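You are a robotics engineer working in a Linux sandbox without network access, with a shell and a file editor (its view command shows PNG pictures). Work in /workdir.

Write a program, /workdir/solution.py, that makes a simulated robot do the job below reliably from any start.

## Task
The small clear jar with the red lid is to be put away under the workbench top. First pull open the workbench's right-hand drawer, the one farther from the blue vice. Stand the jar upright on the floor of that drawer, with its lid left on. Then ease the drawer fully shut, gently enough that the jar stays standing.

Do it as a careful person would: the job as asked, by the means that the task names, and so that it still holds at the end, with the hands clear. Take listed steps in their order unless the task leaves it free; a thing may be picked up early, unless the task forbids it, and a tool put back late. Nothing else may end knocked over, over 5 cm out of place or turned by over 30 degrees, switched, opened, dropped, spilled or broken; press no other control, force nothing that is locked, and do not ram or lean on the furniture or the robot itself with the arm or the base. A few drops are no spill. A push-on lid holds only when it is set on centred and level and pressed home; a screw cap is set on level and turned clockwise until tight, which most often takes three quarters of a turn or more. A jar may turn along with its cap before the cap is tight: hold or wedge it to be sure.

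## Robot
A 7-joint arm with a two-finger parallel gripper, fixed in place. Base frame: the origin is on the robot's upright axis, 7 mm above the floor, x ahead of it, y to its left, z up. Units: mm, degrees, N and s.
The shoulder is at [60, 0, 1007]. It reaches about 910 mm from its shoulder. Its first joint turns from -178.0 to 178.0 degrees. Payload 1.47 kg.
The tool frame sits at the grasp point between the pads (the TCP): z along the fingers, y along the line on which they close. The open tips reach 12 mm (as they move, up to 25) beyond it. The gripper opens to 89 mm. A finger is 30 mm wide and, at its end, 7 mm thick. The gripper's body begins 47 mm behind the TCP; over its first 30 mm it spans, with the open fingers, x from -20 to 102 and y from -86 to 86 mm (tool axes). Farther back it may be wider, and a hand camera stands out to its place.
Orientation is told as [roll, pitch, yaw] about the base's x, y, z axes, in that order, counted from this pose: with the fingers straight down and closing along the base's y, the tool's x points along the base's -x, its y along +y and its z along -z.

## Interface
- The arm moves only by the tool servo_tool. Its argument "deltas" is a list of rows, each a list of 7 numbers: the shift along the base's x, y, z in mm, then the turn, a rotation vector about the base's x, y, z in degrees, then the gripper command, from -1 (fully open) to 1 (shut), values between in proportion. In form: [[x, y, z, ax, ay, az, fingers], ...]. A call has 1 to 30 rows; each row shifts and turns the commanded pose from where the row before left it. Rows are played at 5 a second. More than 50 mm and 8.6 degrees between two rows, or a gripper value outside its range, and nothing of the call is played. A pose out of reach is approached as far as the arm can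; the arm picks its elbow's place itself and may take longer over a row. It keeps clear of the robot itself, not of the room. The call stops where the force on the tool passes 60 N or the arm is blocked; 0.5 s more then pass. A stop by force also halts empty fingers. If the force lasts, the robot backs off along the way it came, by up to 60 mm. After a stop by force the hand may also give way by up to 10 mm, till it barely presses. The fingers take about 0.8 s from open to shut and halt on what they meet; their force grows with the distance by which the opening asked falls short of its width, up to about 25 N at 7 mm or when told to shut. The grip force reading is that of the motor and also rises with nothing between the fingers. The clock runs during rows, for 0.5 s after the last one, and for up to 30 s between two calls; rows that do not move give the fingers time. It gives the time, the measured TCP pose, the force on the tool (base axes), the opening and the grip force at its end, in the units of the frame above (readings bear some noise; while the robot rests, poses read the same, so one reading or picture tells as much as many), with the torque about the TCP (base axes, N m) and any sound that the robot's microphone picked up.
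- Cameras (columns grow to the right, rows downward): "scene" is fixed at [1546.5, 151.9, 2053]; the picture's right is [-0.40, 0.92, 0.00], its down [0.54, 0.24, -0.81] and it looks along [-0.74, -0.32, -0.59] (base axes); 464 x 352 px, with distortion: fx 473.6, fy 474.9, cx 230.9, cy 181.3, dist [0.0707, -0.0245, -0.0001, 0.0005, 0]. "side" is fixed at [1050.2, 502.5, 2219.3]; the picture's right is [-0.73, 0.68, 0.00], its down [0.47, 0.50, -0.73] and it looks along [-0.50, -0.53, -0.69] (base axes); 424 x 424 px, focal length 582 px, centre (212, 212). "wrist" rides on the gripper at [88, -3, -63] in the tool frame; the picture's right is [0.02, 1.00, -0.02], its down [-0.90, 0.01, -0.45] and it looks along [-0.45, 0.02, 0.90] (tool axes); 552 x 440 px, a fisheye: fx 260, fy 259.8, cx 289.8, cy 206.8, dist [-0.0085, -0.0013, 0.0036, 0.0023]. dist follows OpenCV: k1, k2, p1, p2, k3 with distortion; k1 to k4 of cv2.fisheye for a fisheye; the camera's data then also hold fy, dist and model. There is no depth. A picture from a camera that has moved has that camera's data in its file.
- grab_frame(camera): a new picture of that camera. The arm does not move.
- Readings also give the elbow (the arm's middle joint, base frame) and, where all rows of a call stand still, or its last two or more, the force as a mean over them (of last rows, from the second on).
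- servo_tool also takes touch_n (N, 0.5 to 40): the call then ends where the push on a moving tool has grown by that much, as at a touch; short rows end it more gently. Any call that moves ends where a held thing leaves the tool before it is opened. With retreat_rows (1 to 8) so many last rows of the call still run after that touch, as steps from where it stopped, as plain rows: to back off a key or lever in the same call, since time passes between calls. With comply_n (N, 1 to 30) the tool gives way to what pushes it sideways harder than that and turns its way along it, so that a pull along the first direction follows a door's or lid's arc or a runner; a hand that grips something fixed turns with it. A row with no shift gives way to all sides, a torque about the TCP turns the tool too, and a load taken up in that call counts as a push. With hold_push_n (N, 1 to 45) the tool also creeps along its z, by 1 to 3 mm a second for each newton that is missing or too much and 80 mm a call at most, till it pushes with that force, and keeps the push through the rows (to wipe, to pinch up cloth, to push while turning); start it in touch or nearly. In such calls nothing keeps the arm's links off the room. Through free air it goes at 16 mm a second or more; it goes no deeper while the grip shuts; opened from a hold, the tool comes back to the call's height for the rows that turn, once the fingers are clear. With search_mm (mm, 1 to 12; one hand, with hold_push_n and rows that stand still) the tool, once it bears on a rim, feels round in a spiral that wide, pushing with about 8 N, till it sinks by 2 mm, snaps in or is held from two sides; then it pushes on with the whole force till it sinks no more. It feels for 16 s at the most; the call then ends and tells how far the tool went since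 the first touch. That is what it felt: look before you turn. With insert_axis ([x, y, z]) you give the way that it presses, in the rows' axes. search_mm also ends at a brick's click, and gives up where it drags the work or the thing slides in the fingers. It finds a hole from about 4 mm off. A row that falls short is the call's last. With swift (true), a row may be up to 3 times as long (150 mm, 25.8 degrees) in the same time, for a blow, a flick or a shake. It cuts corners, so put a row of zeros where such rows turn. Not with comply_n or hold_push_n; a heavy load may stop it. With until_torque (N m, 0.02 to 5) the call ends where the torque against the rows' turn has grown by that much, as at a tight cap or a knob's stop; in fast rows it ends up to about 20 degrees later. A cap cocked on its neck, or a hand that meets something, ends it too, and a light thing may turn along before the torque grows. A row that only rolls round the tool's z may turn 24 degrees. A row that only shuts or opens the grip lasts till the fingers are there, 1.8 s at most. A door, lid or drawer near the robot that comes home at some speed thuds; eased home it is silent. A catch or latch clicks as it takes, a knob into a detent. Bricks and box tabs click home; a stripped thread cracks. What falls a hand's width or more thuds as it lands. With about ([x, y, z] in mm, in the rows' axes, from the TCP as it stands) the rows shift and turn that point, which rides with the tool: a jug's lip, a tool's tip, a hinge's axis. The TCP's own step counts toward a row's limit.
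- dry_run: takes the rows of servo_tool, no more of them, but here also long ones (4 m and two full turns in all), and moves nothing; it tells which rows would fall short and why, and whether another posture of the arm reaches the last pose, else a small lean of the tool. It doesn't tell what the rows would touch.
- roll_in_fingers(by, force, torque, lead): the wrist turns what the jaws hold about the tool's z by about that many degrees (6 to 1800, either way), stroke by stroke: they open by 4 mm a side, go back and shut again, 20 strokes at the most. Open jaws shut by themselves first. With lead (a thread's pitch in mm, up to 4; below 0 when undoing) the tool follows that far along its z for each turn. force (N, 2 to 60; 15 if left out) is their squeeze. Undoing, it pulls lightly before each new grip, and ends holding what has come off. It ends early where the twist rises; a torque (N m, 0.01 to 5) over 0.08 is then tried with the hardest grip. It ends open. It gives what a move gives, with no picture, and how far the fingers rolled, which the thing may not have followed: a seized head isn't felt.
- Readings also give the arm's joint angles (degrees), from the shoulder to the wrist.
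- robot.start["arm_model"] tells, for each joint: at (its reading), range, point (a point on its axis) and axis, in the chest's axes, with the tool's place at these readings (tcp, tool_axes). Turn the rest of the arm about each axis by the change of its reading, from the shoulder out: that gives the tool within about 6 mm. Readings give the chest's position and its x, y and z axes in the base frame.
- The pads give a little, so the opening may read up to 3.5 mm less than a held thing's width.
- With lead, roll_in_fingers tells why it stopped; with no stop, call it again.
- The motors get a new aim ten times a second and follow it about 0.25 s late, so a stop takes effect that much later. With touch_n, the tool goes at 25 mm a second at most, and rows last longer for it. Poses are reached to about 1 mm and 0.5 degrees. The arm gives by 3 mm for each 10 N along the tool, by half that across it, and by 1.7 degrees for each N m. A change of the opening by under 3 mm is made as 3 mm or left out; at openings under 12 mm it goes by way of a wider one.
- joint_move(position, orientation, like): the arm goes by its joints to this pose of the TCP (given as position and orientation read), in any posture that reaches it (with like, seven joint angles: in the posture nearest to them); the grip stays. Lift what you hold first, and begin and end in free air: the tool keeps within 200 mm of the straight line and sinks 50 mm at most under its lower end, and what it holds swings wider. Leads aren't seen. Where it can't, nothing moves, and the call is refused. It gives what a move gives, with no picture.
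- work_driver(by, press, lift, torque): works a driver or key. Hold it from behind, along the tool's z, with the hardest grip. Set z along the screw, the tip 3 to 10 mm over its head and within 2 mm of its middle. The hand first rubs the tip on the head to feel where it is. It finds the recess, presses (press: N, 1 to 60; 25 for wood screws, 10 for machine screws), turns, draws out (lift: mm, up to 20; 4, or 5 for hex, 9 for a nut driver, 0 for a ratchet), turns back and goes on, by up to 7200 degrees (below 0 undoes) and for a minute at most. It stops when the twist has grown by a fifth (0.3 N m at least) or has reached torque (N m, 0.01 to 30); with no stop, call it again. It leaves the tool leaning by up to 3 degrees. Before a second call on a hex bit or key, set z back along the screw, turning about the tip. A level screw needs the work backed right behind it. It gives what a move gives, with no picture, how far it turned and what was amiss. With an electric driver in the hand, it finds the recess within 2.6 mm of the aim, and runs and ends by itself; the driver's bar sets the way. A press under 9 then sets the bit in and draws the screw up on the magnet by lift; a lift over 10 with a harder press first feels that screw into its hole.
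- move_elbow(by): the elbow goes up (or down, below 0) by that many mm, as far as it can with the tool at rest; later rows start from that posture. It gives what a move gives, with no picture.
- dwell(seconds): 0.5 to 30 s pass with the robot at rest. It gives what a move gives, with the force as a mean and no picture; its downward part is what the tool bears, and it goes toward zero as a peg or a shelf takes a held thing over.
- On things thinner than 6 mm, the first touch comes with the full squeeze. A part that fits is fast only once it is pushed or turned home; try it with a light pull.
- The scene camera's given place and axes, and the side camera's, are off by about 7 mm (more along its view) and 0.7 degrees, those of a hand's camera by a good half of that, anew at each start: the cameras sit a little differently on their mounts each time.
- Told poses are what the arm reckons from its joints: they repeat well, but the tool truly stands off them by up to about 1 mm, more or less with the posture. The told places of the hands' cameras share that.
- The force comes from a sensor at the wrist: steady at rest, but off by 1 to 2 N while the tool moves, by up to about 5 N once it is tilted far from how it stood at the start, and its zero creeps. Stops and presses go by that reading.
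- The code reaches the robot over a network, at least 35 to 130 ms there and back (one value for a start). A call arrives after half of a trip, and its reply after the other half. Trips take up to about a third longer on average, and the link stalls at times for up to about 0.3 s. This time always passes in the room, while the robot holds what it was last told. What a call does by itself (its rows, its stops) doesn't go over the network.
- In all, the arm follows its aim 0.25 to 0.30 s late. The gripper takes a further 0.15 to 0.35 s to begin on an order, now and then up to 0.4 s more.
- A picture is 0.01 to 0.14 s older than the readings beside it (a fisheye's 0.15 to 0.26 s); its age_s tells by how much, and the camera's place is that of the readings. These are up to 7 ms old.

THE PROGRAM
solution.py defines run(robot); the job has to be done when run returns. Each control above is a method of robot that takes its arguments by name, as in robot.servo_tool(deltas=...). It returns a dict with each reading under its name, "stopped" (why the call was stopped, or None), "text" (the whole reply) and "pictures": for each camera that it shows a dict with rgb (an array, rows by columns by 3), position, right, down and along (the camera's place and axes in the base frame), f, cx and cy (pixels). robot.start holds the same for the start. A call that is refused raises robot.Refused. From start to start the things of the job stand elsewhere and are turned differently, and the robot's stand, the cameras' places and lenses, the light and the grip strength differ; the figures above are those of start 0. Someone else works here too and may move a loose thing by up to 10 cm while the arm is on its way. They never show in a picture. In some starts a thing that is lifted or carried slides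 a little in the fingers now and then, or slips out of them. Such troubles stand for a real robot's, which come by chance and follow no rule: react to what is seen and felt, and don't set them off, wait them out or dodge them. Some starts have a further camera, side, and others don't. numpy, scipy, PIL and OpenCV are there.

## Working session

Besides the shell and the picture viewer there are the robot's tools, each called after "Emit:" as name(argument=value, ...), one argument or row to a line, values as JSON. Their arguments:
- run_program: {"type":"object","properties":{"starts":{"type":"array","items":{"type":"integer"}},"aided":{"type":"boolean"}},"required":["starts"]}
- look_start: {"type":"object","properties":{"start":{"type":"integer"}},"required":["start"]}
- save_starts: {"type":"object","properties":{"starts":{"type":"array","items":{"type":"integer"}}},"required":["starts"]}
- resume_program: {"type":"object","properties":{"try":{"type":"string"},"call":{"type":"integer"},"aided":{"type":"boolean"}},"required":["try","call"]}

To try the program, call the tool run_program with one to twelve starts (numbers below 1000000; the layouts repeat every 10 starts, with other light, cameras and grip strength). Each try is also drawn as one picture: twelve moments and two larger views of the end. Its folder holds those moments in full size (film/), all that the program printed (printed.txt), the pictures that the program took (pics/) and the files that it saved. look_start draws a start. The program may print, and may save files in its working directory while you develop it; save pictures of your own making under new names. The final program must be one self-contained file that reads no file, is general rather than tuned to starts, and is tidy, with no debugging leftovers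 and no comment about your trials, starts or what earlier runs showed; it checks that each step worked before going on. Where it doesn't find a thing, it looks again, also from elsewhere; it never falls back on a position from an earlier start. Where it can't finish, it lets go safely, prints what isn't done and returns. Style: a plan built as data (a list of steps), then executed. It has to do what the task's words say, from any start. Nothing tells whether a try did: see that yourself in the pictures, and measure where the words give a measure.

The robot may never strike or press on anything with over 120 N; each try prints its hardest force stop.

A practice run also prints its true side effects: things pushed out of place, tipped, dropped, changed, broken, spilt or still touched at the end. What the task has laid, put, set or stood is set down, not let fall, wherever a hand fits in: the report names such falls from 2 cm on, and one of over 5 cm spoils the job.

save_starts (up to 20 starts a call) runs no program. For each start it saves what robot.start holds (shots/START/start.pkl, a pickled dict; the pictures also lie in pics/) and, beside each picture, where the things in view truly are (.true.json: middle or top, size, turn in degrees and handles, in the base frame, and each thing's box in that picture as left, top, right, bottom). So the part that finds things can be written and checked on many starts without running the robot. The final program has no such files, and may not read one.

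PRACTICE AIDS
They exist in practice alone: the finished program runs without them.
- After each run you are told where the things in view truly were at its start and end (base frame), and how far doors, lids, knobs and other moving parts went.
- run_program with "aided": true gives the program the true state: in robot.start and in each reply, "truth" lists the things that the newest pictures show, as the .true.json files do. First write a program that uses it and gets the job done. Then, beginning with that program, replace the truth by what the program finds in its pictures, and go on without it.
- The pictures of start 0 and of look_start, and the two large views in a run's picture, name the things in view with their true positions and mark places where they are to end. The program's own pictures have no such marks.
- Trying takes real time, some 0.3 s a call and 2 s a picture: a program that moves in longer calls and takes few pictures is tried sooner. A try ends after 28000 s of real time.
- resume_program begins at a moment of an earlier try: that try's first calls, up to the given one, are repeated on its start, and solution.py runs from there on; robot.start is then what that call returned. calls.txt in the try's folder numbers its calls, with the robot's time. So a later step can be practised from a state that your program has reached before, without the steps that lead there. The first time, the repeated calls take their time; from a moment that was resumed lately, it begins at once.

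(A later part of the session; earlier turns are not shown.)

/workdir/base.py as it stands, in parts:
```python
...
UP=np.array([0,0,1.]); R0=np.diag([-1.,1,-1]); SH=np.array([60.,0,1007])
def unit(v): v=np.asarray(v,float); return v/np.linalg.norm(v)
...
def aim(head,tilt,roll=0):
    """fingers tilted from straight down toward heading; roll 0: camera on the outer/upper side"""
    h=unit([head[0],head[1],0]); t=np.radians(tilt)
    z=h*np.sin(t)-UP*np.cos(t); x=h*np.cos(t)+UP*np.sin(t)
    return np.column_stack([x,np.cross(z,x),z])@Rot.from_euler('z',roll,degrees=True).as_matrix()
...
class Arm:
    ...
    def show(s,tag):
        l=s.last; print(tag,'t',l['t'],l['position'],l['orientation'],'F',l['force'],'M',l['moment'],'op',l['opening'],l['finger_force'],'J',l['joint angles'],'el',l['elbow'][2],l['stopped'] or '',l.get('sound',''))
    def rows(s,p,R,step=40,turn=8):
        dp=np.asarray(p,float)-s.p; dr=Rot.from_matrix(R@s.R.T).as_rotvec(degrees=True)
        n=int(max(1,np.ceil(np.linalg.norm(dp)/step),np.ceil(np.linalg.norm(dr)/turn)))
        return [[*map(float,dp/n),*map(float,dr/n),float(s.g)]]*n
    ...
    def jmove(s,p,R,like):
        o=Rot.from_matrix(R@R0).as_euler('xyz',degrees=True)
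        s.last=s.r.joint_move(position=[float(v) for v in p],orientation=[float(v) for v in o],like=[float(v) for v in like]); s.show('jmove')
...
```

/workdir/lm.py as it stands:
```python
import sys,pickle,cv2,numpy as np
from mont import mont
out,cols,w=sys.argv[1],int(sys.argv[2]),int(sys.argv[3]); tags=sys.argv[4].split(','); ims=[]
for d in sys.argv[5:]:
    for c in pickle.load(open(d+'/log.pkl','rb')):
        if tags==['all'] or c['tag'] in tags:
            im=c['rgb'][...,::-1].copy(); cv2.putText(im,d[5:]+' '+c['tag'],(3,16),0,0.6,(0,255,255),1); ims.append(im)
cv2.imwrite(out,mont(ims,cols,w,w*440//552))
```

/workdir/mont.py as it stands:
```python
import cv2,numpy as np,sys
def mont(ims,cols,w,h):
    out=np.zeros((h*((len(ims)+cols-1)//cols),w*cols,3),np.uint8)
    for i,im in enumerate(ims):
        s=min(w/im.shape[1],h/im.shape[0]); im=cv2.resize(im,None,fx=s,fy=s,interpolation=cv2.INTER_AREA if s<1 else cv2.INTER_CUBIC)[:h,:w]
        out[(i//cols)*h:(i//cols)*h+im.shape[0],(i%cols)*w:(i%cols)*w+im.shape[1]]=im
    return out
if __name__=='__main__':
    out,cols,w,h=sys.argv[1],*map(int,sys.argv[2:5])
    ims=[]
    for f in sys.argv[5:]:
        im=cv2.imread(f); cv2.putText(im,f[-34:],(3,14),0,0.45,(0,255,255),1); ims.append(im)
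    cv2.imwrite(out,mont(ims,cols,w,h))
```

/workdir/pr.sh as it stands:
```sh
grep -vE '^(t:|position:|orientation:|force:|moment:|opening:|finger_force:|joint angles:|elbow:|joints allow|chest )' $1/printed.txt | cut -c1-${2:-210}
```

```bash
cd /workdir; for s in 1 2 3 4 5 7 8 9 10 16 18 13; do echo == $s; sh pr.sh runs/004_start$s 420| grep -E '^[a-z]+ t .*(stopped|short)|THING.*box' | grep -v 'as much as was asked' | head -4; done; for s in 1 10; do echo; sh pr.sh runs/004_start$s | head -32; done
```

```text
== 1
THING cable clip box u 222 n 148 z -32 [104.0, 65.0, 38.0] [703.0, 741.0] None
THING hinge box u 173 n -55 z -34 [111.0, 78.0, 34.0] [703.0, 737.0] None
== 2
== 3
THING cable clip box u 279 n 151 z -31 [94.0, 68.0, 40.0] [703.0, 743.0] None
THING hinge box u 212 n -51 z -35 [119.0, 72.0, 32.0] [703.0, 734.0] None
== 4
THING cable clip box u 231 n 127 z -29 [107.0, 76.0, 43.0] [713.0, 756.0] None
THING hinge box u 219 n -10 z -33 [125.0, 75.0, 35.0] [713.0, 748.0] None
== 5
THING cable clip box u 230 n 127 z -32 [105.0, 67.0, 38.0] [706.0, 744.0] None
THING hinge box u 220 n -9 z -33 [116.0, 79.0, 35.0] [706.0, 741.0] None
== 7
== 8
THING cable clip box u 230 n 127 z -32 [97.0, 76.0, 38.0] [708.0, 746.0] None
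THING hinge box u 219 n -9 z -35 [112.0, 80.0, 32.0] [708.0, 740.0] None
== 9
THING cable clip box u 177 n 144 z -32 [95.0, 74.0, 39.0] [705.0, 745.0] None
THING hinge box u 249 n -8 z -35 [129.0, 77.0, 33.0] [705.0, 738.0] None
== 10
THING cable clip box u 183 n 133 z -33 [105.0, 71.0, 39.0] [700.0, 739.0] None
THING hinge box u 205 n -47 z -36 [124.0, 77.0, 32.0] [700.0, 732.0] None
== 16
== 18
THING cable clip box u 230 n 130 z -32 [97.0, 76.0, 38.0] [708.0, 746.0] None
THING hinge box u 219 n -6 z -35 [112.0, 80.0, 32.0] [708.0, 740.0] None
== 13

move t 3.3 [-10.9, -423.3, 1146.5] [0.1, 44.9, 80.5] F [0.0, -0.2, 0.2] M [0.05, 0.02, 0.0] op 88.7 0.2 J [-91.1, -40.7, -6.9, 142.4, -10.0, 33.5, 7.5] el 1263.0  
move t 6.9 [524.4, -382.2, 1104.9] [0.1, 31.9, 127.9] F [0.0, 0.1, 0.4] M [0.04, 0.05, -0.01] op 88.7 0.1 J [-67.0, 1.6, 30.1, 104.9, -12.8, 43.5, 21.9] el 1299.2  
move t 9.0 [349.8, -515.8, 1103.5] [-0.1, 32.0, 128.0] F [0.0, 0.4, 0.3] M [0.01, 0.06, -0.02] op 88.7 0.1 J [-76.3, -0.9, 14.1, 108.0, 8.5, 41.7, -15.0] el 1301.0  
move t 12.2 [501.4, -450.3, 1054.8] [20.0, 0.1, -141.8] F [-0.2, 0.2, 0.1] M [0.0, 0.01, -0.01] op 88.7 0.0 J [-70.0, 16.4, 29.5, 90.6, -13.2, 55.7, -75.6] el 1275.1  
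move t 14.1 [383.6, -299.7, 972.9] [40.3, 0.2, -142.2] F [0.0, 0.2, 0.0] M [0.04, 0.06, -0.02] op 88.7 0.1 J [-62.9, -26.9, 24.3, 158.5, 9.7, 7.0, -84.1] el 1290.0  
move t 16.2 [441.4, -370.5, 824.7] [49.7, -0.1, -142.1] F [-0.4, 0.4, 0.2] M [0.03, 0.03, 0.0] op 88.7 0.0 J [-174.9, -34.5, 129.1, 146.9, -12.9, -40.0, -52.8] el 1230.1  
grip t 17.9 [441.0, -370.6, 824.5] [49.7, -0.2, -142.1] F [-0.2, 0.3, 0.1] M [0.03, 0.05, -0.02] op 32.5 0.1 J [-174.9, -34.6, 129.0, 146.9, -13.0, -40.0, -52.8] el 1230.1  
move t 19.5 [480.2, -423.0, 765.4] [78.0, -0.1, -142.0] F [-0.4, 0.3, 0.3] M [0.08, 0.07, 0.0] op 32.5 0.0 J [-175.2, -83.1, 132.5, 124.0, 22.3, -68.3, -37.0] el 1007.1  
move t 22.1 [508.1, -456.9, 755.1] [78.0, -0.1, -142.0] F [-0.1, 0.2, 0.5] M [0.11, 0.1, 0.0] op 32.5 0.1 J [-175.3, -91.0, 126.2, 114.5, 21.7, -61.2, -30.2] el 971.1  
grip t 23.5 [508.1, -456.9, 755.4] [78.1, 0.1, -142.0] F [-0.3, -0.1, 0.6] M [0.08, -0.15, 0.04] op 11.2 27.8 J [-175.3, -90.9, 126.3, 114.6, 21.7, -61.2, -30.1] el 971.1  
pull t 26.1 [451.6, -385.6, 759.9] [49.9, 0.4, -142.2] F [-1.7, -0.8, 0.9] M [-0.02, -0.2, 0.0] op 11.6 27.8 J [-169.5, -65.1, 118.6, 136.9, -23.8, -52.5, -19.9] el 1108.1  
pull t 28.7 [395.0, -313.7, 762.3] [32.8, 0.5, -142.1] F [-1.4, -2.3, 0.3] M [0.04, -0.4, -0.22] op 12.1 27.9 J [-165.5, -44.3, 112.9, 147.2, -52.2, -38.8, -15.1] el 1203.0  
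pull t 31.4 [337.2, -239.6, 762.7] [30.5, 0.4, -142.3] F [-3.0, -2.8, 0.7] M [0.06, -0.26, -0.04] op 12.1 28.2 J [-148.9, -41.3, 102.9, 165.1, -47.3, -41.7, -20.2] el 1220.1  
grip t 32.8 [339.1, -239.9, 762.5] [30.2, 0.0, -141.8] F [-0.1, -0.1, 0.3] M [0.06, 0.04, -0.01] op 31.6 0.0 J [-148.7, -41.0, 102.8, 164.6, -48.0, -40.8, -20.1] el 1220.9  
move t 33.6 [327.2, -227.1, 793.0] [29.8, 0.3, -142.2] F [-0.4, 0.1, 0.2] M [0.04, 0.01, 0.0] op 31.6 0.0 J [-133.9, -32.0, 84.5, 168.1, -57.6, -32.0, -18.0] el 1257.9  
move t 35.5 [354.1, -260.0, 953.7] [25.0, -0.1, -141.9] F [0.4, 0.1, 0.0] M [0.03, 0.07, -0.03] op 31.6 0.1 J [-132.9, -39.5, 65.9, 130.6, -125.0, -52.5, 47.3] el 1247.2  
move t 38.5 [409.7, -333.0, 984.1] [0.1, 34.9, 127.9] F [-0.7, 0.4, 0.1] M [0.0, -0.02, 0.01] op 88.7 0.1 J [-151.5, -52.3, 72.1, 121.1, -103.5, -60.3, 126.9] el 1199.0  
THING right workbench drawer u -0 n 49 z -23 None None 277.7
THING nut jar u 127 n -132 z 145 [67.0, 67.0, 85.0] [856.0, 941.0] None
THING jar lid u 127 n -132 z 184 [66.0, 64.0, 14.0] [931.0, 945.0] None
THING cable clip box u 222 n 148 z -32 [104.0, 65.0, 38.0] [703.0, 741.0] None
THING hinge box u 173 n -55 z -34 [111.0, 78.0, 34.0] [703.0, 737.0] None
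THING cross screwdriver u 20 n -242 z 118 [216.0, 36.0, 33.0] [856.0, 888.0] None
move t 40.1 [478.4, -415.9, 1084.0] [-0.3, 40.1, 128.5] F [0.9, 0.6, -0.5] M [-0.04, 0.11, -0.09] op 88.7 0.1 J [-175.5, -43.1, 90.1, 81.3, -116.1, -61.3, 147.7] el 1221.0  
JAR j0 [495.0, -648.0, 899.0] 0
tilt 26
move t 41.1 [477.4, -417.1, 1084.4] [-0.1, 40.5, 128.4] F [-0.1, 0.2, 0.3] M [0.04, 0.06, -0.01] op 88.7 0.1 J [-175.2, -43.2, 89.7, 81.8, -115.8, -60.9, 147.4] el 1220.9  
JAR j1 [495.0, -648.0, 899.0] 0
move t 42.0 [477.4, -417.1, 1084.4] [-0.1, 40.5, 128.4] F [0.0, 0.2, 0.3] M [0.04, 0.07, -0.02] op 88.7 0.0 J [-175.2, -43.2, 89.7, 81.8, -115.8, -60.9, 147.4] el 1220.9  
JAR j2 [495.0, -648.0, 899.0] 0
move t 43.0 [478.0, -417.7, 1084.9] [-0.1, 40.5, 128.4] F [-0.1, 0.3, 0.5] M [0.04, 0.08, -0.04] op 88.7 0.0 J [-175.5, -43.3, 89.8, 81.4, -115.7, -61.1, 147.6] el 1220.1  
JAR j3 [495.0, -648.0, 899.0] 0

move t 3.8 [289.8, -363.0, 1147.8] [0.0, 45.0, 122.3] F [-0.3, 1.4, 0.4] M [-0.11, -0.01, -0.05] op 88.8 0.0 J [-34.6, -42.6, -18.4, 141.4, -26.3, 36.3, 19.4] el 1255.9  
move t 6.7 [248.6, -607.2, 1102.6] [-0.1, 31.9, 90.5] F [-0.3, 1.0, 0.3] M [-0.09, -0.03, 0.01] op 88.8 0.1 J [-40.4, 9.9, -32.4, 96.5, -6.0, 44.8, 21.6] el 1288.0  
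move t 8.7 [27.9, -610.2, 1101.8] [0.3, 32.1, 91.2] F [-0.1, 0.4, 0.1] M [-0.01, 0.0, -0.02] op 88.8 0.1 J [-53.7, 3.4, -40.9, 104.4, 7.1, 41.2, -9.0] el 1296.9  
move t 12.5 [188.3, -649.1, 1052.7] [20.0, 0.3, -179.6] F [0.0, 0.7, 0.1] M [-0.09, 0.01, 0.0] op 88.8 0.0 J [-57.3, 23.3, -26.3, 81.5, 8.3, 57.7, -83.5] el 1258.0  
move t 14.5 [187.7, -458.5, 971.6] [40.2, -0.2, -179.0] F [-0.5, 1.5, 0.3] M [-0.15, -0.05, 0.05] op 88.8 0.1 J [-56.6, -17.1, -19.5, 147.0, -56.1, 16.0, -28.2] el 1302.1  
move t 16.4 [187.4, -548.3, 821.6] [49.6, 0.3, -179.3] F [-0.4, 1.6, 0.3] M [-0.11, -0.03, 0.04] op 88.8 0.0 J [-71.8, 20.4, -5.5, 123.2, -146.6, 14.5, 67.2] el 1264.0  
grip t 18.1 [187.4, -548.1, 821.8] [49.6, 0.2, -179.3] F [-0.4, 1.5, 0.4] M [-0.07, -0.03, 0.05] op 31.6 0.0 J [-71.7, 20.3, -5.5, 123.2, -146.6, 14.6, 67.1] el 1264.0  
move t 19.7 [187.6, -614.4, 762.9] [78.3, -0.1, -179.6] F [0.0, 2.1, 0.6] M [0.05, 0.01, 0.0] op 31.6 0.0 J [-74.0, 41.3, 1.0, 122.0, -161.7, 62.4, 84.0] el 1193.1  
move t 22.2 [189.2, -657.8, 754.5] [77.9, 0.1, -179.3] F [0.0, 1.9, 0.8] M [0.07, 0.02, 0.0] op 31.6 0.1 J [-75.0, 46.7, 0.3, 111.6, -163.0, 57.0, 83.6] el 1170.0  
grip t 24.4 [189.2, -657.4, 752.7] [77.6, 0.4, -179.3] F [1.1, 3.2, -3.3] M [0.15, 0.0, -0.29] op 11.2 27.8 J [-75.1, 46.8, 0.4, 111.5, -163.1, 56.8, 83.8] el 1169.1  
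pull t 27.0 [188.0, -575.8, 759.4] [50.0, 0.2, -179.6] F [1.8, -9.9, -15.3] M [-0.12, -0.16, -0.06] op 12.0 28.4 J [-75.0, 32.4, -1.7, 116.4, -151.9, 20.1, 72.8] el 1225.8  
pull t 29.6 [186.9, -487.0, 763.6] [33.2, 0.2, -179.7] F [0.9, -11.4, -12.9] M [-0.13, -0.13, -0.09] op 12.0 27.8 J [-64.2, 24.5, -15.6, 124.4, -132.9, 0.9, 55.9] el 1253.1  
pull t 32.2 [185.3, -395.2, 764.3] [31.2, 0.2, -179.9] F [-0.7, -12.5, -14.1] M [-0.21, -0.08, -0.02] op 12.0 28.2 J [-60.2, 12.6, -15.6, 141.8, -133.9, 6.1, 58.3] el 1281.9  
grip t 35.3 [185.9, -394.9, 763.1] [29.8, 0.2, -179.0] F [-0.3, 1.0, 0.9] M [-0.08, -0.05, 0.02] op 32.0 0.0 J [-60.1, 13.4, -16.3, 140.8, -132.9, 4.1, 56.2] el 1279.9  
move t 36.3 [185.9, -353.5, 789.2] [30.0, -0.3, -179.5] F [-0.5, 1.1, 0.3] M [-0.11, -0.06, 0.02] op 32.0 0.1 J [-53.8, 1.0, -22.6, 152.9, -115.2, 7.1, 36.8] el 1298.9  
move t 38.0 [185.8, -407.7, 952.3] [24.9, 0.4, -179.2] F [-0.3, 0.9, 0.1] M [-0.11, -0.02, 0.01] op 32.0 0.0 J [-40.7, -24.2, -30.0, 148.0, -36.0, 33.9, -44.7] el 1292.9  
move t 41.0 [186.8, -498.3, 982.2] [-0.1, 34.6, 90.4] F [-0.4, 1.2, 0.1] M [-0.14, -0.03, 0.05] op 88.8 0.0 J [-57.4, -10.0, -17.8, 137.9, -32.1, 20.5, 40.8] el 1304.0  
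THING right workbench drawer u 1 n 32 z -24 None None 261.2
THING nut jar u -94 n -155 z 141 [62.0, 62.0, 80.0] [853.0, 933.0] None
THING cable clip box u 183 n 133 z -33 [105.0, 71.0, 39.0] [700.0, 739.0] None
THING jar lid u -94 n -155 z 178 [62.0, 60.0, 13.0] [923.0, 936.0] None
THING hinge box u 205 n -47 z -36 [124.0, 77.0, 32.0] [700.0, 732.0] None
THING cross screwdriver u 25 n -245 z 115 [191.0, 32.0, 29.0] [853.0, 882.0] None
move t 42.5 [188.9, -608.8, 1082.3] [0.3, 40.3, 91.2] F [-0.6, 0.8, 0.6] M [-0.05, -0.07, 0.06] op 88.8 0.1 J [-55.6, 2.4, -21.5, 112.4, -16.2, 26.7, 24.2] el 1298.0  
JAR j0 [285.0, -822.0, 893.0] 0
tilt 44
move t 45.0 [265.6, -747.7, 1012.3] [-0.1, 43.9, 105.0] F [-0.8, 1.7, 0.0] M [-0.18, -0.07, 0.03] op 88.8 0.0 J [-68.6, 34.4, -7.5, 82.0, 8.7, 20.0, -5.1] el 1219.1  
JAR j1 [285.0, -822.0, 893.0] 0
move t 46.9 [269.6, -768.3, 959.5] [0.0, 44.1, 105.5] F [-0.6, 1.5, 0.5] M [-0.11, -0.04, 0.04] op 88.8 0.0 J [-70.3, 42.2, -5.6, 78.0, 10.0, 15.9, -7.0] el 1188.9  
JAR j2 [285.0, -822.0, 893.0] 0
move t 50.4 [282.7, -816.0, 909.7] [0.0, 44.1, 105.5] F [-0.7, 1.6, 0.1] M [-0.17, -0.07, 0.02] op 88.8 0.1 J [-71.4, 58.9, -5.6, 57.0, 9.8, 20.2, -5.8] el 1114.1  
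JAR j3 [285.0, -822.0, 893.0] 0
```

```bash
cd /workdir; f() { sh pr.sh runs/004_start$1 | grep -E '^[a-z]+ t ' | sed -E 's/ M \[[^]]*\]//'; }; f 7 | head -3; echo; f 16 | head -3; echo;  f 4 | sed -n '14,33p'; echo; f 2 | head -18; echo; f 8 | sed -n '1,17p'
```

```text
move t 2.4 [412.1, -24.2, 1124.6] [-20.2, 12.1, 58.0] F [-0.1, 0.2, -0.1] op 88.9 0.2 J [131.1, -83.8, -30.8, 114.8, -75.8, 154.8, -175.2] el 1084.0  
move t 3.4 [412.2, -24.2, 1124.6] [-20.2, 12.2, 57.9] F [0.0, 0.2, -0.1] op 88.9 0.0 J [131.0, -83.6, -30.9, 114.7, -75.8, 154.8, -175.2] el 1083.9  
move t 4.4 [412.2, -24.2, 1124.6] [-20.2, 12.2, 57.9] F [0.2, 0.2, -0.2] op 88.9 0.0 J [131.0, -83.6, -30.9, 114.7, -75.8, 154.8, -175.2] el 1083.9  

move t 2.2 [470.2, -8.4, 1101.7] [-18.8, 9.1, 51.7] F [0.2, -0.4, -0.6] op 88.9 0.1 J [132.9, -84.4, -37.9, 109.8, -85.2, 149.0, -175.4] el 1077.0  
move t 3.2 [470.0, -9.2, 1102.2] [-18.9, 9.3, 51.5] F [0.2, 0.0, -0.4] op 88.9 0.0 J [132.8, -84.2, -38.0, 109.7, -85.2, 149.0, -175.4] el 1077.9  
move t 4.2 [469.0, -10.5, 1102.1] [-18.9, 9.3, 51.5] F [-0.2, -0.3, -0.6] op 88.9 0.0 J [136.6, -87.3, -35.0, 109.8, -88.4, 153.7, -175.0] el 1063.8  

grip t 31.6 [115.4, -398.4, 773.0] [30.2, -0.3, 177.5] F [0.0, 0.0, 0.0] op 31.6 0.0 J [-116.8, 20.8, 50.9, 158.2, 52.7, -34.0, -124.1] el 1269.1  
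move t 32.5 [116.5, -381.6, 803.0] [29.9, 0.3, 177.1] F [-0.1, 0.1, -0.3] op 31.6 0.0 J [-121.2, 5.5, 57.3, 162.8, 54.6, -22.1, -119.0] el 1296.0  
move t 35.1 [115.4, -423.8, 963.2] [25.2, -0.2, 177.5] F [-0.2, -0.4, 0.1] op 31.6 0.0 J [-140.6, -41.4, 57.1, 146.1, 48.4, 41.2, -113.5] el 1245.9  
move t 38.9 [109.2, -513.6, 995.6] [-0.5, 35.1, 87.0] F [0.0, -0.3, -0.1] op 88.3 0.0 J [-163.8, -45.1, 72.8, 133.2, 67.1, 40.0, -36.0] el 1225.0  
move t 41.5 [106.0, -624.5, 1093.6] [0.2, 39.8, 87.2] F [0.0, 0.0, 0.0] op 88.3 0.0 J [-125.0, 3.4, 40.8, 110.1, -15.5, 28.6, 18.9] el 1297.1  
move t 42.9 [164.9, -703.6, 1039.9] [-0.2, 25.8, 98.4] F [0.1, 0.0, 0.2] op 88.3 0.1 J [-109.8, 33.8, 40.6, 75.5, -27.9, 53.2, 14.4] el 1228.1  
move t 44.0 [165.7, -717.4, 983.7] [0.1, 26.2, 98.5] F [-0.4, -0.3, -0.3] op 88.3 0.1 J [-107.8, 37.7, 37.1, 78.2, -30.4, 46.1, 16.2] el 1212.8  
move t 47.6 [171.9, -748.2, 920.1] [-0.2, 26.1, 98.5] F [-0.1, -0.3, 0.1] op 88.3 0.0 J [-103.8, 48.1, 34.4, 71.3, -34.8, 43.3, 17.4] el 1171.0  
grip t 49.8 [172.1, -748.1, 920.2] [-0.2, 26.1, 98.5] F [0.1, -0.3, 0.2] op 58.8 27.7 J [-103.8, 48.0, 34.5, 71.3, -34.8, 43.3, 17.4] el 1171.0  
move t 51.0 [172.3, -748.4, 959.3] [-0.2, 26.0, 98.5] F [0.1, -0.2, -0.2] op 58.0 26.0 J [-103.2, 46.1, 35.2, 67.8, -32.5, 48.1, 15.4] el 1178.9  
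move t 53.6 [136.4, -590.2, 959.7] [0.3, 26.1, 87.5] F [0.0, 0.1, -0.3] op 58.0 26.1 J [-119.1, 11.7, 38.9, 116.2, -23.9, 30.8, 28.2] el 1285.9  
move t 56.4 [137.1, -590.7, 800.5] [0.2, 26.2, 87.0] F [0.0, -0.1, -0.6] op 58.0 26.1 J [-105.2, 29.4, 20.5, 117.6, -56.0, 14.2, 56.0] el 1238.0  
move t 59.5 [136.7, -591.0, 772.0] [-0.1, 25.7, 87.4] F [-0.1, -0.3, 0.4] op 58.0 26.1 J [-102.1, 33.2, 16.4, 116.1, -59.6, 11.3, 59.2] el 1225.0 stopped in row 12: the force on the tool chan
grip t 60.9 [137.5, -590.1, 772.0] [-0.1, 25.7, 87.3] F [-0.1, -0.1, 0.3] op 88.8 0.0 J [-102.0, 33.0, 16.2, 116.3, -59.8, 11.2, 59.4] el 1225.0  
move t 62.5 [138.4, -559.2, 834.3] [-0.1, 25.7, 87.3] F [0.0, -0.1, 0.1] op 88.8 0.1 J [-109.3, 20.3, 25.1, 125.7, -47.7, 14.4, 49.5] el 1264.9  
move t 65.1 [110.3, -514.9, 993.7] [-0.1, 35.1, 87.0] F [0.0, 0.0, 0.0] op 88.8 0.1 J [-113.3, -12.2, 29.6, 138.9, 0.2, 17.1, 10.4] el 1303.2  
move t 68.1 [114.8, -423.2, 963.7] [25.1, 0.0, 177.6] F [0.1, -0.4, 0.2] op 88.8 0.1 J [-91.7, -23.5, 10.5, 149.6, -1.1, 28.9, -78.0] el 1296.0  
grip t 69.7 [114.8, -423.3, 963.7] [25.1, 0.1, 177.6] F [0.2, -0.4, 0.3] op 32.4 0.0 J [-91.7, -23.5, 10.5, 149.6, -1.1, 28.9, -77.9] el 1296.0  
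move t 71.5 [117.3, -382.0, 804.1] [30.0, -0.1, 177.2] F [0.1, -0.4, 0.1] op 32.4 0.0 J [-167.4, -11.9, 86.6, 167.6, -15.3, -16.8, -59.1] el 1294.1  
move t 72.4 [116.6, -383.2, 799.4] [29.9, -0.2, 177.2] F [0.1, 0.1, 0.1] op 32.4 0.0 J [-174.9, -12.4, 94.0, 167.2, -15.4, -18.0, -58.9] el 1292.0  

move t 5.0 [488.4, 41.1, 1148.0] [-0.2, 45.1, -174.6] F [-1.3, 0.6, -0.5] op 88.9 0.1 J [15.2, -40.7, -8.1, 142.2, -11.3, 33.3, 8.3] el 1263.0  
move t 7.8 [487.5, 413.1, 1114.8] [0.2, 31.8, -141.0] F [-0.4, 0.2, -0.4] op 88.9 0.0 J [32.7, -0.6, 12.2, 105.8, -4.6, 43.2, 8.4] el 1300.0  
move t 10.5 [625.6, 242.6, 1115.1] [-0.1, 32.1, -141.5] F [-0.2, 0.2, -0.1] op 88.9 0.0 J [20.0, 4.1, 0.6, 99.9, 13.3, 46.0, -24.7] el 1295.0  
move t 14.3 [558.3, 390.3, 1064.4] [20.0, 0.2, -51.3] F [0.0, 0.1, -0.1] op 88.9 0.0 J [27.2, 15.2, 12.6, 88.9, -3.8, 56.2, -88.3] el 1275.9  
move t 16.9 [408.7, 272.7, 985.9] [40.0, -0.4, -51.3] F [-0.5, 0.0, -0.3] op 88.9 0.1 J [33.9, -26.5, 5.6, 157.3, 9.2, 9.2, -97.6] el 1293.1  
move t 18.8 [477.5, 329.6, 834.2] [49.9, 0.1, -51.2] F [-0.6, 0.1, -0.6] op 88.9 0.1 J [55.6, 23.4, -20.7, 147.7, -10.9, -40.6, -76.9] el 1257.1  
grip t 20.4 [478.1, 328.6, 834.0] [49.9, 0.1, -51.2] F [-0.7, -0.1, -0.6] op 32.0 0.1 J [55.4, 23.4, -20.7, 147.7, -11.1, -40.7, -76.9] el 1256.0  
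move t 21.9 [529.9, 370.5, 777.3] [77.9, 0.2, -51.1] F [-1.0, -0.7, -1.4] op 32.0 0.0 J [52.0, 63.1, -15.5, 121.7, 2.8, -80.8, -75.6] el 1094.1  
move t 24.4 [564.6, 398.3, 767.0] [78.1, 0.0, -51.3] F [-1.3, -0.9, -1.3] op 32.0 0.1 J [51.1, 67.1, -15.3, 111.2, 3.3, -74.5, -75.7] el 1074.1  
grip t 25.8 [565.1, 398.0, 767.0] [78.1, 0.2, -51.4] F [-0.8, -0.7, -1.4] op 11.3 27.7 J [51.0, 67.1, -15.3, 111.1, 3.2, -74.5, -75.5] el 1074.2  
pull t 28.4 [492.9, 340.6, 770.9] [49.8, 0.1, -51.5] F [-2.0, -0.3, -2.5] op 12.1 28.2 J [53.4, 38.4, -18.1, 139.8, -9.4, -47.5, -74.7] el 1206.0  
pull t 30.9 [421.6, 283.5, 773.6] [32.5, -0.1, -51.5] F [-2.0, 0.1, -0.3] op 12.1 28.2 J [53.0, 18.9, -19.0, 153.8, -16.4, -25.4, -74.9] el 1268.1  
pull t 33.5 [349.6, 225.4, 773.9] [30.1, -0.2, -51.6] F [-1.3, -0.6, -0.3] op 12.1 27.7 J [59.6, 8.7, -24.1, 170.7, -8.7, -29.1, -83.0] el 1289.0  
grip t 34.9 [350.2, 225.9, 773.1] [30.2, -0.2, -51.3] F [-0.3, 0.0, -0.4] op 31.6 0.1 J [59.0, 9.1, -24.0, 170.5, -9.7, -29.4, -82.7] el 1288.9  
move t 35.7 [336.4, 214.5, 805.1] [30.1, 0.2, -51.3] F [0.0, -0.3, 0.0] op 31.6 0.1 J [62.4, -6.2, -23.0, 175.3, 6.9, -19.9, -96.9] el 1304.1  
move t 37.2 [369.9, 240.6, 964.7] [25.1, -0.1, -51.0] F [0.0, 0.3, -0.2] op 31.6 0.0 J [23.3, -32.3, 15.0, 155.2, 16.0, 31.9, -103.0] el 1282.1  
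move t 40.4 [439.3, 297.9, 994.1] [-0.6, 34.8, -141.9] F [-0.5, 0.0, -0.2] op 88.5 0.0 J [3.2, -21.2, 36.0, 143.9, 32.4, 21.0, -24.2] el 1295.9  
move t 42.0 [526.2, 366.1, 1095.7] [0.3, 39.7, -140.9] F [-0.6, 0.3, -0.5] op 88.5 0.0 J [-8.6, -5.8, 45.6, 117.4, 9.5, 27.1, -7.6] el 1301.9  

move t 3.8 [269.8, 376.2, 1147.2] [-0.2, 44.9, -119.4] F [-0.3, 0.6, 0.0] op 88.7 0.0 J [33.8, -43.2, 21.3, 140.8, 30.5, 37.6, -22.3] el 1253.9  
move t 7.1 [563.0, 359.7, 1109.4] [0.3, 31.9, 173.9] F [-0.3, 0.4, 0.0] op 88.7 0.1 J [-8.4, 20.8, 64.3, 87.7, -48.9, 70.5, 69.9] el 1273.1  
move t 9.8 [540.0, 140.0, 1109.0] [-0.1, 32.0, 173.2] F [0.0, 0.7, 0.1] op 88.7 0.1 J [-24.8, -23.1, 39.5, 123.0, 3.7, 45.2, 21.1] el 1292.0  
move t 12.8 [595.9, 294.5, 1058.3] [19.9, 0.1, -96.9] F [-0.1, 0.4, 0.0] op 88.7 0.0 J [-9.3, 20.4, 51.7, 88.8, -32.8, 66.6, -34.3] el 1270.0  
move t 14.7 [408.1, 316.4, 978.7] [40.2, 0.1, -96.6] F [-0.4, 0.5, -0.3] op 88.7 0.1 J [-8.9, -24.2, 58.6, 139.3, -23.9, 33.2, -14.1] el 1286.0  
move t 16.9 [409.4, 318.0, 829.3] [49.9, 0.0, -96.6] F [-0.2, 0.2, -0.1] op 88.7 0.1 J [14.7, 13.4, 42.7, 139.4, -92.0, 50.9, 48.2] el 1282.9  
grip t 18.6 [409.4, 317.7, 829.5] [49.9, 0.0, -96.6] F [-0.1, 0.3, 0.1] op 32.5 0.1 J [14.7, 13.3, 42.7, 139.4, -91.9, 50.9, 48.2] el 1282.9  
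move t 19.8 [487.3, 306.7, 793.0] [50.5, -0.4, -96.6] F [-0.4, 0.4, -0.1] op 32.5 0.0 J [12.8, 25.8, 35.3, 130.5, -105.0, 51.0, 48.8] el 1252.1  
move t 22.2 [521.0, 303.6, 766.3] [50.9, 0.2, -96.6] F [0.0, 0.4, 0.0] op 32.5 0.1 J [12.7, 32.7, 32.0, 125.3, -111.3, 50.8, 50.5] el 1228.9  
grip t 23.6 [520.2, 303.9, 764.3] [50.6, 0.3, -96.6] F [-1.5, 1.6, -1.0] op 12.1 23.9 J [12.7, 33.0, 32.0, 125.3, -111.4, 50.8, 50.6] el 1228.9  
pull t 26.2 [458.7, 310.8, 765.8] [39.0, 0.4, -96.9] F [-1.0, -0.1, -1.3] op 12.1 23.6 J [10.0, 27.0, 36.4, 130.5, -96.8, 42.5, 42.6] el 1249.0  
pull t 28.8 [396.6, 317.9, 767.1] [30.4, 0.4, -96.9] F [-0.2, 1.5, -4.4] op 12.1 23.8 J [8.5, 22.0, 41.0, 135.9, -83.6, 37.6, 36.3] el 1264.0  
pull t 31.4 [332.7, 325.4, 767.1] [30.3, 0.4, -96.9] F [1.6, 3.8, -5.4] op 12.1 24.0 J [12.5, 17.8, 45.0, 141.6, -79.9, 39.3, 42.4] el 1275.2  
grip t 33.0 [332.7, 325.4, 767.2] [30.3, 0.4, -96.9] F [0.0, 0.6, 0.0] op 31.6 0.0 J [12.5, 17.9, 45.0, 141.5, -79.9, 39.3, 42.4] el 1273.9  
move t 34.0 [315.7, 326.7, 799.2] [30.0, -0.2, -96.4] F [0.2, 0.4, 0.2] op 31.6 0.1 J [10.6, 8.9, 49.6, 144.4, -67.7, 37.1, 34.0] el 1291.1  
move t 35.8 [357.9, 322.4, 959.5] [24.7, -0.1, -96.6] F [0.0, 0.2, 0.0] op 31.6 0.0 J [15.4, -16.7, 38.5, 137.4, -15.9, 44.4, -19.3] el 1298.9  
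move t 38.8 [448.7, 312.1, 989.6] [-0.1, 34.9, 173.0] F [-0.4, 0.2, 0.5] op 88.7 0.1 J [-15.0, -16.3, 59.3, 131.8, -22.5, 36.6, 68.7] el 1296.0  
```

```bash
cd /workdir; cat > kin.py <<'E'
class Kin:
    def __init__(s,m):
        s.at=np.array(m['at']); s.pt=np.array(m['point'])+[0,0,1007]; s.ax=np.array([unit(a) for a in m['axis']]); s.tcp=np.array(m['tcp'])+[0,0,1007]; s.R=np.array(m['tool_axes']).T; s.rng=np.array(m['range'])
    def fk(s,q):
        Rs=Rot.from_rotvec(s.ax*np.radians(q-s.at)[:,None]).as_matrix()
        R=np.eye(3); t=np.zeros(3); P=[];A=[]
        for i in range(7):
            P.append(R@s.pt[i]+t); A.append(R@s.ax[i])
            t=t+R@(s.pt[i]-Rs[i]@s.pt[i]); R=R@Rs[i]
        return R@s.tcp+t,R@s.R,np.array(P),np.array(A)
    def jac(s,q):
        p,R,P,A=s.fk(q); return p,R,np.vstack([np.cross(A,p-P).T/1000,A.T])
    def ik(s,q,p,R,it=30,W=np.ones(7)):
        q=np.array(q,float)
        for _ in range(it):
            p0,R0_,J=s.jac(q); e=np.r_[(p-p0)/1000,Rot.from_matrix(R@R0_.T).as_rotvec()]
            if np.linalg.norm(e)<1e-4: break
            dq=W*(J.T@np.linalg.solve((J*W)@J.T+1e-5*np.eye(6),e)); q+=np.degrees(dq)*min(1,0.3/np.abs(dq).max())
        return q,np.linalg.norm(e)
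E
cat > t1.py <<'E'
from base import *
exec(open('kin.py').read())
import re
np.set_printoptions(suppress=True,precision=0,linewidth=200)
for s in (1,4,2):
    K=Kin(pickle.load(open(f'shots/{s}/start.pkl','rb'))['arm_model'])
    Q=[np.array(eval(m)) for m in re.findall(r' J (\[[^]]*\])',open(f'runs/004_start{s}/printed.txt').read())]
    for a,b in list(zip(Q,Q[1:]))[:18]:
        if np.abs(a-b).max()<8: continue
        pa,Ra,*_=K.fk(a); pb,Rb,*_=K.fk(b); rv=Rot.from_matrix(Rb@Ra.T).as_rotvec(); q=a
        for t in np.linspace(0,1,30): q,e=K.ik(q,pa+t*(pb-pa),Rot.from_rotvec(rv*t).as_matrix()@Ra)
        sv=lambda q:np.linalg.svd(K.jac(q)[2])[1][-1]
        print(s,b,q,'%.3f %.3f'%(sv(b),sv(q)))
E
python3 t1.py
cat base.py kin.py > solution.py; cat >> solution.py <<'E'
def run(robot):
    np.set_printoptions(suppress=True,precision=0,linewidth=200)
    a=Arm(robot); th={t['name']:t for t in robot.start['truth']}; K=Kin(robot.start['arm_model'])
    a.show=lambda tag: print(tag,a.last['t'],a.last['joint angles'])
    d=th['right workbench drawer']; h=np.array(d['handles'][0]); n=h-d['centre']; n[2]=0; n=unit(n); u=np.cross(UP,n); h=h-3*n; h0=h-n*d['now']
    def go(p,R,j5=0,j7=0,j3=0):
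        az=np.degrees(np.arctan2(p[1],p[0]-60)); q,e=K.ik([az-j3,10,j3,120,j5,40,j7],p,R,W=np.array([1,1,0,1,1,1,1.])); print('want',q,'%.4f'%e)
        try: a.jmove(p,R,q)
        except robot.Refused as x: print('refused',x)
    head=unit((a.p-SH)*[1,1,0])
    go(SH+head*430+UP*140,aim(head,45))
    print(a.last['text'][-200:])
    go(h0+n*60+UP*350,aim(-n,32))
    go(h0+n*60+UP*350,aim(-n,32),j3=30)
    go(h0+n*60+UP*350,aim(-n,32),j3=-30)
    go(h0+n*210+UP*220,aim(-n,40,-90),j7=-90)
    r=robot.dry_run(deltas=a.rows(h+n*120+UP*70,aim(-n,50,-90))); print({k:v for k,v in r.items() if k!='truth'})
    r=robot.dry_run(deltas=a.rows(h-n*420+UP*70,aim(-n,50,-90))); print({k:v for k,v in r.items() if k!='truth'})
    go(h0+n*210+UP*220,aim(-n,40,-90),j5=-120,j7=30)
    go(h0+n*210+UP*220,aim(-n,40,-90),j5=-120,j7=30,j3=30)
    a.last=robot.move_elbow(by=100); a.show('elbow'); print(a.last['text'][-200:])
E
```

```text
1 [-67.   2.  30. 105. -13.  44.  22.] [-68.   2.  31. 105. -13.  44.  22.] 0.134 0.131
1 [-76.  -1.  14. 108.   8.  42. -15.] [-79.  -1.  16. 108.   9.  42. -15.] 0.159 0.156
1 [-70.  16.  30.  91. -13.  56. -76.] [-66.  16.  25.  91. -11.  55. -77.] 0.127 0.131
1 [-63. -27.  24. 158.  10.   7. -84.] [-64. -27.  25. 158.  11.   7. -85.] 0.122 0.122
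1 [-175.  -34.  129.  147.  -13.  -40.  -53.] [-178.  -32.  133.  147.   -9.  -40.  -58.] 0.135 0.134
1 [-175.  -83.  132.  124.   22.  -68.  -37.] [-183.  -76.  141.  123.   21.  -72.  -49.] 0.191 0.191
1 [-175.  -91.  126.  114.   22.  -61.  -30.] [-179.  -86.  131.  114.   22.  -63.  -38.] 0.179 0.178
1 [-170.  -65.  119.  137.  -24.  -52.  -20.] [-172.  -62.  122.  137.  -22.  -51.  -25.] 0.183 0.184
1 [-166.  -44.  113.  147.  -52.  -39.  -15.] [-166.  -44.  113.  147.  -52.  -39.  -16.] 0.117 0.117
1 [-149.  -41.  103.  165.  -47.  -42.  -20.] [-149.  -42.  103.  165.  -48.  -42.  -19.] 0.079 0.080
1 [-134.  -32.   84.  168.  -58.  -32.  -18.] [-134.  -33.   85.  168.  -58.  -33.  -17.] 0.051 0.053
1 [-133.  -40.   66.  131. -125.  -52.   47.] [-133.  -40.   66.  131. -124.  -53.   46.] 0.130 0.132
1 [-152.  -52.   72.  121. -104.  -60.  127.] [-151.  -52.   72.  121. -104.  -60.  127.] 0.143 0.143
1 [-176.  -43.   90.   81. -116.  -61.  148.] [-176.  -52.   81.   83. -104.  -69.  143.] 0.094 0.098
4 [-89.   8.  12.  95. -13.  47.  22.] [-92.   8.  14.  95. -14.  47.  22.] 0.145 0.144
4 [-102.    6.   -0.   98.    8.   44.  -14.] [-105.    6.    3.   99.    7.   44.  -13.] 0.153 0.153
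4 [-98.  23.  16.  79. -10.  60. -77.] [-95.  22.  12.  79.  -8.  59. -78.] 0.115 0.116
4 [-102.  -20.   19.  151.   -6.    8.  -73.] [-101.  -19.   18.  151.   -7.    8.  -72.] 0.104 0.104
4 [-121.   30.   50.  151.   36.  -53. -121.] [-205.  -32.  121.  155.  -11.  -42.  -53.] 0.128 0.107
4 [-115.   47.   42.  135.   28.  -58. -125.] [-114.   47.   41.  135.   27.  -58. -125.] 0.180 0.180
4 [-111.   53.   37.  126.   25.  -56. -126.] [-112.   53.   38.  126.   26.  -56. -127.] 0.178 0.178
4 [-112.   38.   40.  136.   44.  -42. -131.] [-111.   38.   40.  136.   44.  -41. -130.] 0.134 0.134
4 [-109.   26.   40.  144.   60.  -29. -137.] [-109.   26.   41.  143.   61.  -29. -137.] 0.077 0.078
4 [-118.   21.   51.  158.   52.  -35. -123.] [-117.   21.   51.  158.   52.  -34. -123.] 0.101 0.101
4 [-121.    6.   57.  163.   55.  -22. -119.] [-122.    6.   58.  163.   55.  -22. -119.] 0.041 0.041
4 [-141.  -41.   57.  146.   48.   41. -114.] [-131.    0.   54.  117.  170.  -40. -248.] 0.140 0.063
4 [-164.  -45.   73.  133.   67.   40.  -36.] [-164.  -45.   73.  133.   67.   40.  -36.] 0.143 0.144
4 [-125.    3.   41.  110.  -16.   29.   19.] [-188.  -42.   84.  106.   60.   46.  -29.] 0.099 0.134
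4 [-110.   34.   41.   76.  -28.   53.   14.] [-109.   33.   39.   76.  -27.   53.   14.] 0.105 0.105
2 [ 33.  -1.  12. 106.  -5.  43.   8.] [ 34.  -1.  11. 106.  -5.  43.   8.] 0.160 0.161
2 [ 20.   4.   1. 100.  13.  46. -25.] [ 21.   4.   0. 100.  13.  46. -25.] 0.156 0.156
2 [ 27.  15.  13.  89.  -4.  56. -88.] [ 28.  15.  12.  89.  -4.  56. -88.] 0.134 0.134
2 [ 34. -26.   6. 157.   9.   9. -98.] [  32.  -27.    8.  157.   13.    9. -100.] 0.150 0.148
2 [ 56.  23. -21. 148. -11. -41. -77.] [ 51.  23. -15. 148.  -8. -40. -80.] 0.146 0.147
2 [ 52.  63. -16. 122.   3. -81. -76.] [ 52.  63. -15. 122.   3. -81. -76.] 0.194 0.194
2 [ 51.  67. -15. 111.   3. -74. -76.] [ 51.  67. -15. 111.   3. -75. -76.] 0.180 0.180
2 [ 53.  38. -18. 140.  -9. -48. -75.] [ 53.  38. -18. 140.  -9. -48. -75.] 0.182 0.183
2 [ 53.  19. -19. 154. -16. -25. -75.] [ 53.  19. -19. 154. -16. -25. -75.] 0.115 0.115
2 [ 60.   9. -24. 171.  -9. -29. -83.] [ 60.   9. -24. 171.  -9. -29. -83.] 0.082 0.082
2 [ 62.  -6. -23. 175.   7. -20. -97.] [ 61.  -6. -22. 175.   6. -20. -96.] 0.040 0.041
2 [  23.  -32.   15.  155.   16.   32. -103.] [  24.  -32.   14.  155.   15.   32. -103.] 0.172 0.172
2 [  3. -21.  36. 144.  32.  21. -24.] [  3. -21.  36. 144.  32.  21. -24.] 0.134 0.135
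2 [ -9.  -6.  46. 117.  10.  27.  -8.] [ -9.  -6.  46. 117.  10.  27.  -8.] 0.089 0.088
2 [  2.  20.  46.  94. -21.  46.  13.] [  3.  20.  45.  94. -21.  46.  12.] 0.116 0.117
```

Emit:
run_program(
  starts=[7,4],
  aided=true,
)

```text
start 7: the program ran to its end; ended at 17 s after 10 calls; force stops 0; side effects: none; picture: runs/005_start7/film.png
truly, at the start (base frame, mm): right workbench drawer middle [748.0, -389.0, 742.0], slid to 62.8 (shut 0.0, open 544.0); nut jar middle [596.0, -561.0, 905.0], turned 111.0 degrees
truly, at the end (base frame, mm): right workbench drawer middle [748.0, -389.0, 742.0], slid to 62.8 (shut 0.0, open 544.0); nut jar middle [596.0, -561.0, 905.0], turned 111.0 degrees; jar lid middle [596.0, -561.0, 941.0], turned 111.0 degrees; cross screwdriver middle [794.0, -420.0, 883.0], turned 60.0 degrees
truly, parts that move: right workbench drawer slides from 0 (shut) to 544 (open) mm: 62.8 at the start, 62.8 to 62.8 on the way, 62.8 at the end
want [ -4. -40.   0. 142.  -0.  33.   0.] 0.0000
jmove 3.6 [-3.8, -40.2, 0.0, 142.4, -0.2, 32.9, 0.4]
nger_force: 0.2
joint angles: [-3.8, -40.2, 0.0, 142.4, -0.2, 32.9, 0.4]
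elbow: [-87.9, 10.1, 1265.0]
chest position: [0.1, 0.0, 1006.9]
chest axes: [[1.0, 0.0, 0.0], [0.0, 1.0, 0.0], [0.0, 0.0, 1.0]]
want [-23.  -5.   0. 111. -12.  44.  22.] 0.0000
jmove 6.0 [-22.6, -5.8, -0.6, 111.2, -11.8, 43.9, 21.7]
want [-55.  -6.  30. 111.  -7.  44.  18.] 0.0000
jmove 8.3 [-55.6, -6.5, 30.6, 111.2, -6.3, 43.3, 17.8]
want [  8.  -6. -30. 111. -17.  45.  25.] 0.0000
jmove 10.4 [6.1, -6.3, -28.2, 110.9, -16.3, 44.5, 24.6]
want [-21. -30.   0. 157. -39.  19. -39.] 0.0001
jmove 12.5 [-20.1, -30.3, -0.5, 156.9, -39.6, 18.8, -38.1]
{'stopped': None, 'text': 'every row is in reach', 'every row is in reach': '', 'pictures': {}}
{'stopped': None, 'text': 'would fall short: row 13, 14, 15 (row 13: the arm is stretched; short by 25.0 mm and 0.0 degrees; no clear posture reaches the last pose from here)', 'would fall short': 'row 13, 14, 15 (row 13: the arm is stretched; short by 25.0 mm and 0.0 degrees; no clear posture reaches the last pose from here)', 'pictures': {}}
want [-21. -30.   0. 157. -39.  19. -39.] 0.0000
jmove 13.6 [-20.0, -30.2, -0.6, 156.8, -39.4, 19.0, -38.0]
want [-46. -35.  30. 159.   5.  14. -70.] 0.0000
jmove 15.3 [-44.2, -34.2, 28.1, 159.1, 2.1, 14.4, -68.2]
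elbow 16.5 [-38.9, -32.7, 21.0, 159.0, -9.8, 14.6, -59.6]
-9.8, 14.6, -59.6]
elbow: [-18.8, 88.0, 1280.0]
out of reach, approached as far as the arm can: row 1
chest position: [0.1, 0.0, 1006.9]
chest axes: [[1.0, 0.0, 0.0], [0.0, 1.0, 0.0], [0.0, 0.0, 1.0]]

start 4: the program ran to its end; ended at 11 s after 10 calls; force stops 0; side effects: none; picture: runs/005_start4/film.png
truly, at the start (base frame, mm): right workbench drawer middle [95.0, -837.0, 741.0], slid to 75.7 (shut 0.0, open 544.0); nut jar middle [172.0, -752.0, 904.0], turned 180.0 degrees; jar lid middle [172.0, -752.0, 939.0], turned 180.0 degrees; cross screwdriver middle [79.0, -907.0, 882.0], turned -25.0 degrees
truly, at the end (base frame, mm): right workbench drawer middle [95.0, -837.0, 741.0], slid to 75.7 (shut 0.0, open 544.0); nut jar middle [172.0, -752.0, 904.0], turned 180.0 degrees; jar lid middle [172.0, -752.0, 939.0], turned 180.0 degrees; cable clip box middle [-131.0, -748.0, 735.0], turned -172.0 degrees; cross screwdriver middle [79.0, -907.0, 882.0], turned -25.0 degrees
truly, parts that move: right workbench drawer slides from 0 (shut) to 544 (open) mm: 75.7 at the start, 75.7 to 75.7 on the way, 75.7 at the end
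want [-87. -40.   0. 143.  -0.  33.  -0.] 0.0000
refused it found no way there; nothing moved
ce: 0.1
joint angles: [-86.0, 6.3, -0.5, 90.6, -0.1, 83.0, 93.6]
elbow: [65.0, -84.0, 1292.0]
chest position: [0.1, -0.0, 1007.0]
chest axes: [[1.0, -0.0004, 0.0], [0.0004, 1.0, 0.0], [0.0, 0.0, 1.0]]
want [-85.   5.   0.  99.  -6.  44.  11.] 0.0000
jmove 2.5 [-85.5, 5.4, 0.7, 98.9, -6.0, 44.1, 10.8]
want [-113.    6.   30.   99.  -11.   44.   14.] 0.0001
jmove 3.8 [-109.7, 6.1, 26.3, 98.8, -10.1, 44.4, 13.5]
want [-56.   6. -30.  99.  -1.  44.   8.] 0.0001
jmove 5.7 [-56.3, 6.2, -30.1, 99.1, -0.9, 43.8, 7.7]
want [-86. -18.   0. 150. -28.  10. -57.] 0.0000
jmove 7.9 [-83.9, -18.2, -1.8, 149.8, -29.7, 10.0, -55.6]
{'stopped': None, 'text': 'every row is in reach', 'every row is in reach': '', 'pictures': {}}
{'stopped': None, 'text': 'would fall short: row 12, 13, 14, 15 (row 12: the arm is stretched; short by 38.0 mm and 1.0 degrees; no clear posture reaches the last pose from here)', 'would fall short': 'row 12, 13, 14, 15 (row 12: the arm is stretched; short by 38.0 mm and 1.0 degrees; no clear posture reaches the last pose from here)', 'pictures': {}}
want [-86. -18.   0. 150. -28.  10. -57.] 0.0000
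jmove 8.8 [-83.9, -18.2, -1.9, 149.7, -29.6, 10.1, -55.5]
want [-111.  -21.   30.  151.    9.    8.  -85.] 0.0000
jmove 10.2 [-108.5, -20.5, 27.2, 151.3, 5.0, 7.7, -81.6]
elbow 11.2 [-108.5, -20.5, 27.2, 151.3, 4.9, 7.7, -81.5]
 4.9, 7.7, -81.5]
elbow: [101.1, 48.1, 1298.1]
out of reach, approached as far as the arm can: row 1
chest position: [0.1, -0.0, 1007.0]
chest axes: [[1.0, 0.0, 0.0], [0.0, 1.0, 0.0], [0.0, 0.0, 1.0]]
```

```bash
cd /workdir; for s in 2 3 4 5 8 9 10 18 13; do echo $s $(grep -E '^JAR (j0|j3|j5|p1|p2|p4)|floor rel' runs/004_start$s/printed.txt | sed 's/JAR //; s/\.0//g' | cut -c1-25); done; python3 lm.py m1.png 5 384 survey,e2,e3,h0,h1 runs/004_start{1,2,3,4,8}; python3 lm.py m2.png 5 384 d1,j0,j1,j3,p4 runs/004_start{2,3,8,9,13}
```

```text
2 j0 [590, 458, 907] 0 j3 [590, 458, 907] 0 j5 [590, 458, 907] 0 p1 [590, 458, 907] 0 p2 [590, 458, 907] 0 floor rel bench -152.6903 p4 [590, 458, 907] 0
3 j0 [144, -803, 894] 0 j3 [144, -803, 894] 0 j5 [144, -803, 933] 0 p1 [177, -570, 935] 0 p2 [177, -570, 741] 0 floor rel bench -153.5282 p4 [177, -570, 741] 0
4 j0 [172, -752, 904] 0 j3 [172, -752, 904] 0 j5 [173, -751, 943] 0 p1 [136, -591, 939] 2 p2 [136, -592, 752] 1 floor rel bench -147.1903 p4 [137, -591, 751] 0
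5 j0 [268, -752, 899] 0 j3 [268, -752, 899] 0 j5 [268, -753, 939] 0 p1 [224, -568, 940] 0 p2 [225, -568, 746] 0 floor rel bench -153.8903 p4 [225, -568, 746] 0
8 j0 [805, 177, 905] 0 j3 [805, 177, 905] 0 j5 [805, 176, 945] 0 p1 [528, 333, 944] 0 p2 [529, 334, 752] 0 floor rel bench -152.6903 p4 [529, 333, 752] 0
9 j0 [54, -840, 900] 0 j3 [54, -840, 900] 0 j5 [55, -840, 940] 0 p1 [181, -607, 940] 1 p2 [180, -607, 747] 0 floor rel bench -152.5283 p4 [181, -607, 747] 0
10 j0 [285, -822, 893] 0 j3 [285, -822, 893] 0 j5 [285, -823, 933] 0 p1 [218, -577, 932] 1 p2 [218, -577, 760] 0 floor rel bench -131.4547 p4 [215, -575, 740] 0
18 j0 [805, 177, 905] 0 j3 [805, 177, 905] 0 j5 [805, 177, 946] 0 p1 [528, 335, 943] 0 p2 [528, 335, 752] 0 floor rel bench -152.9903 p4 [528, 334, 752] 0
13 j0 [144, -803, 894] 0 j3 [144, -803, 894] 0 j5 [145, -803, 934] 0 p1 [145, -803, 934] 0 p2 [145, -803, 934] 0 floor rel bench -152.7282 p4 [145, -803, 934] 0
```

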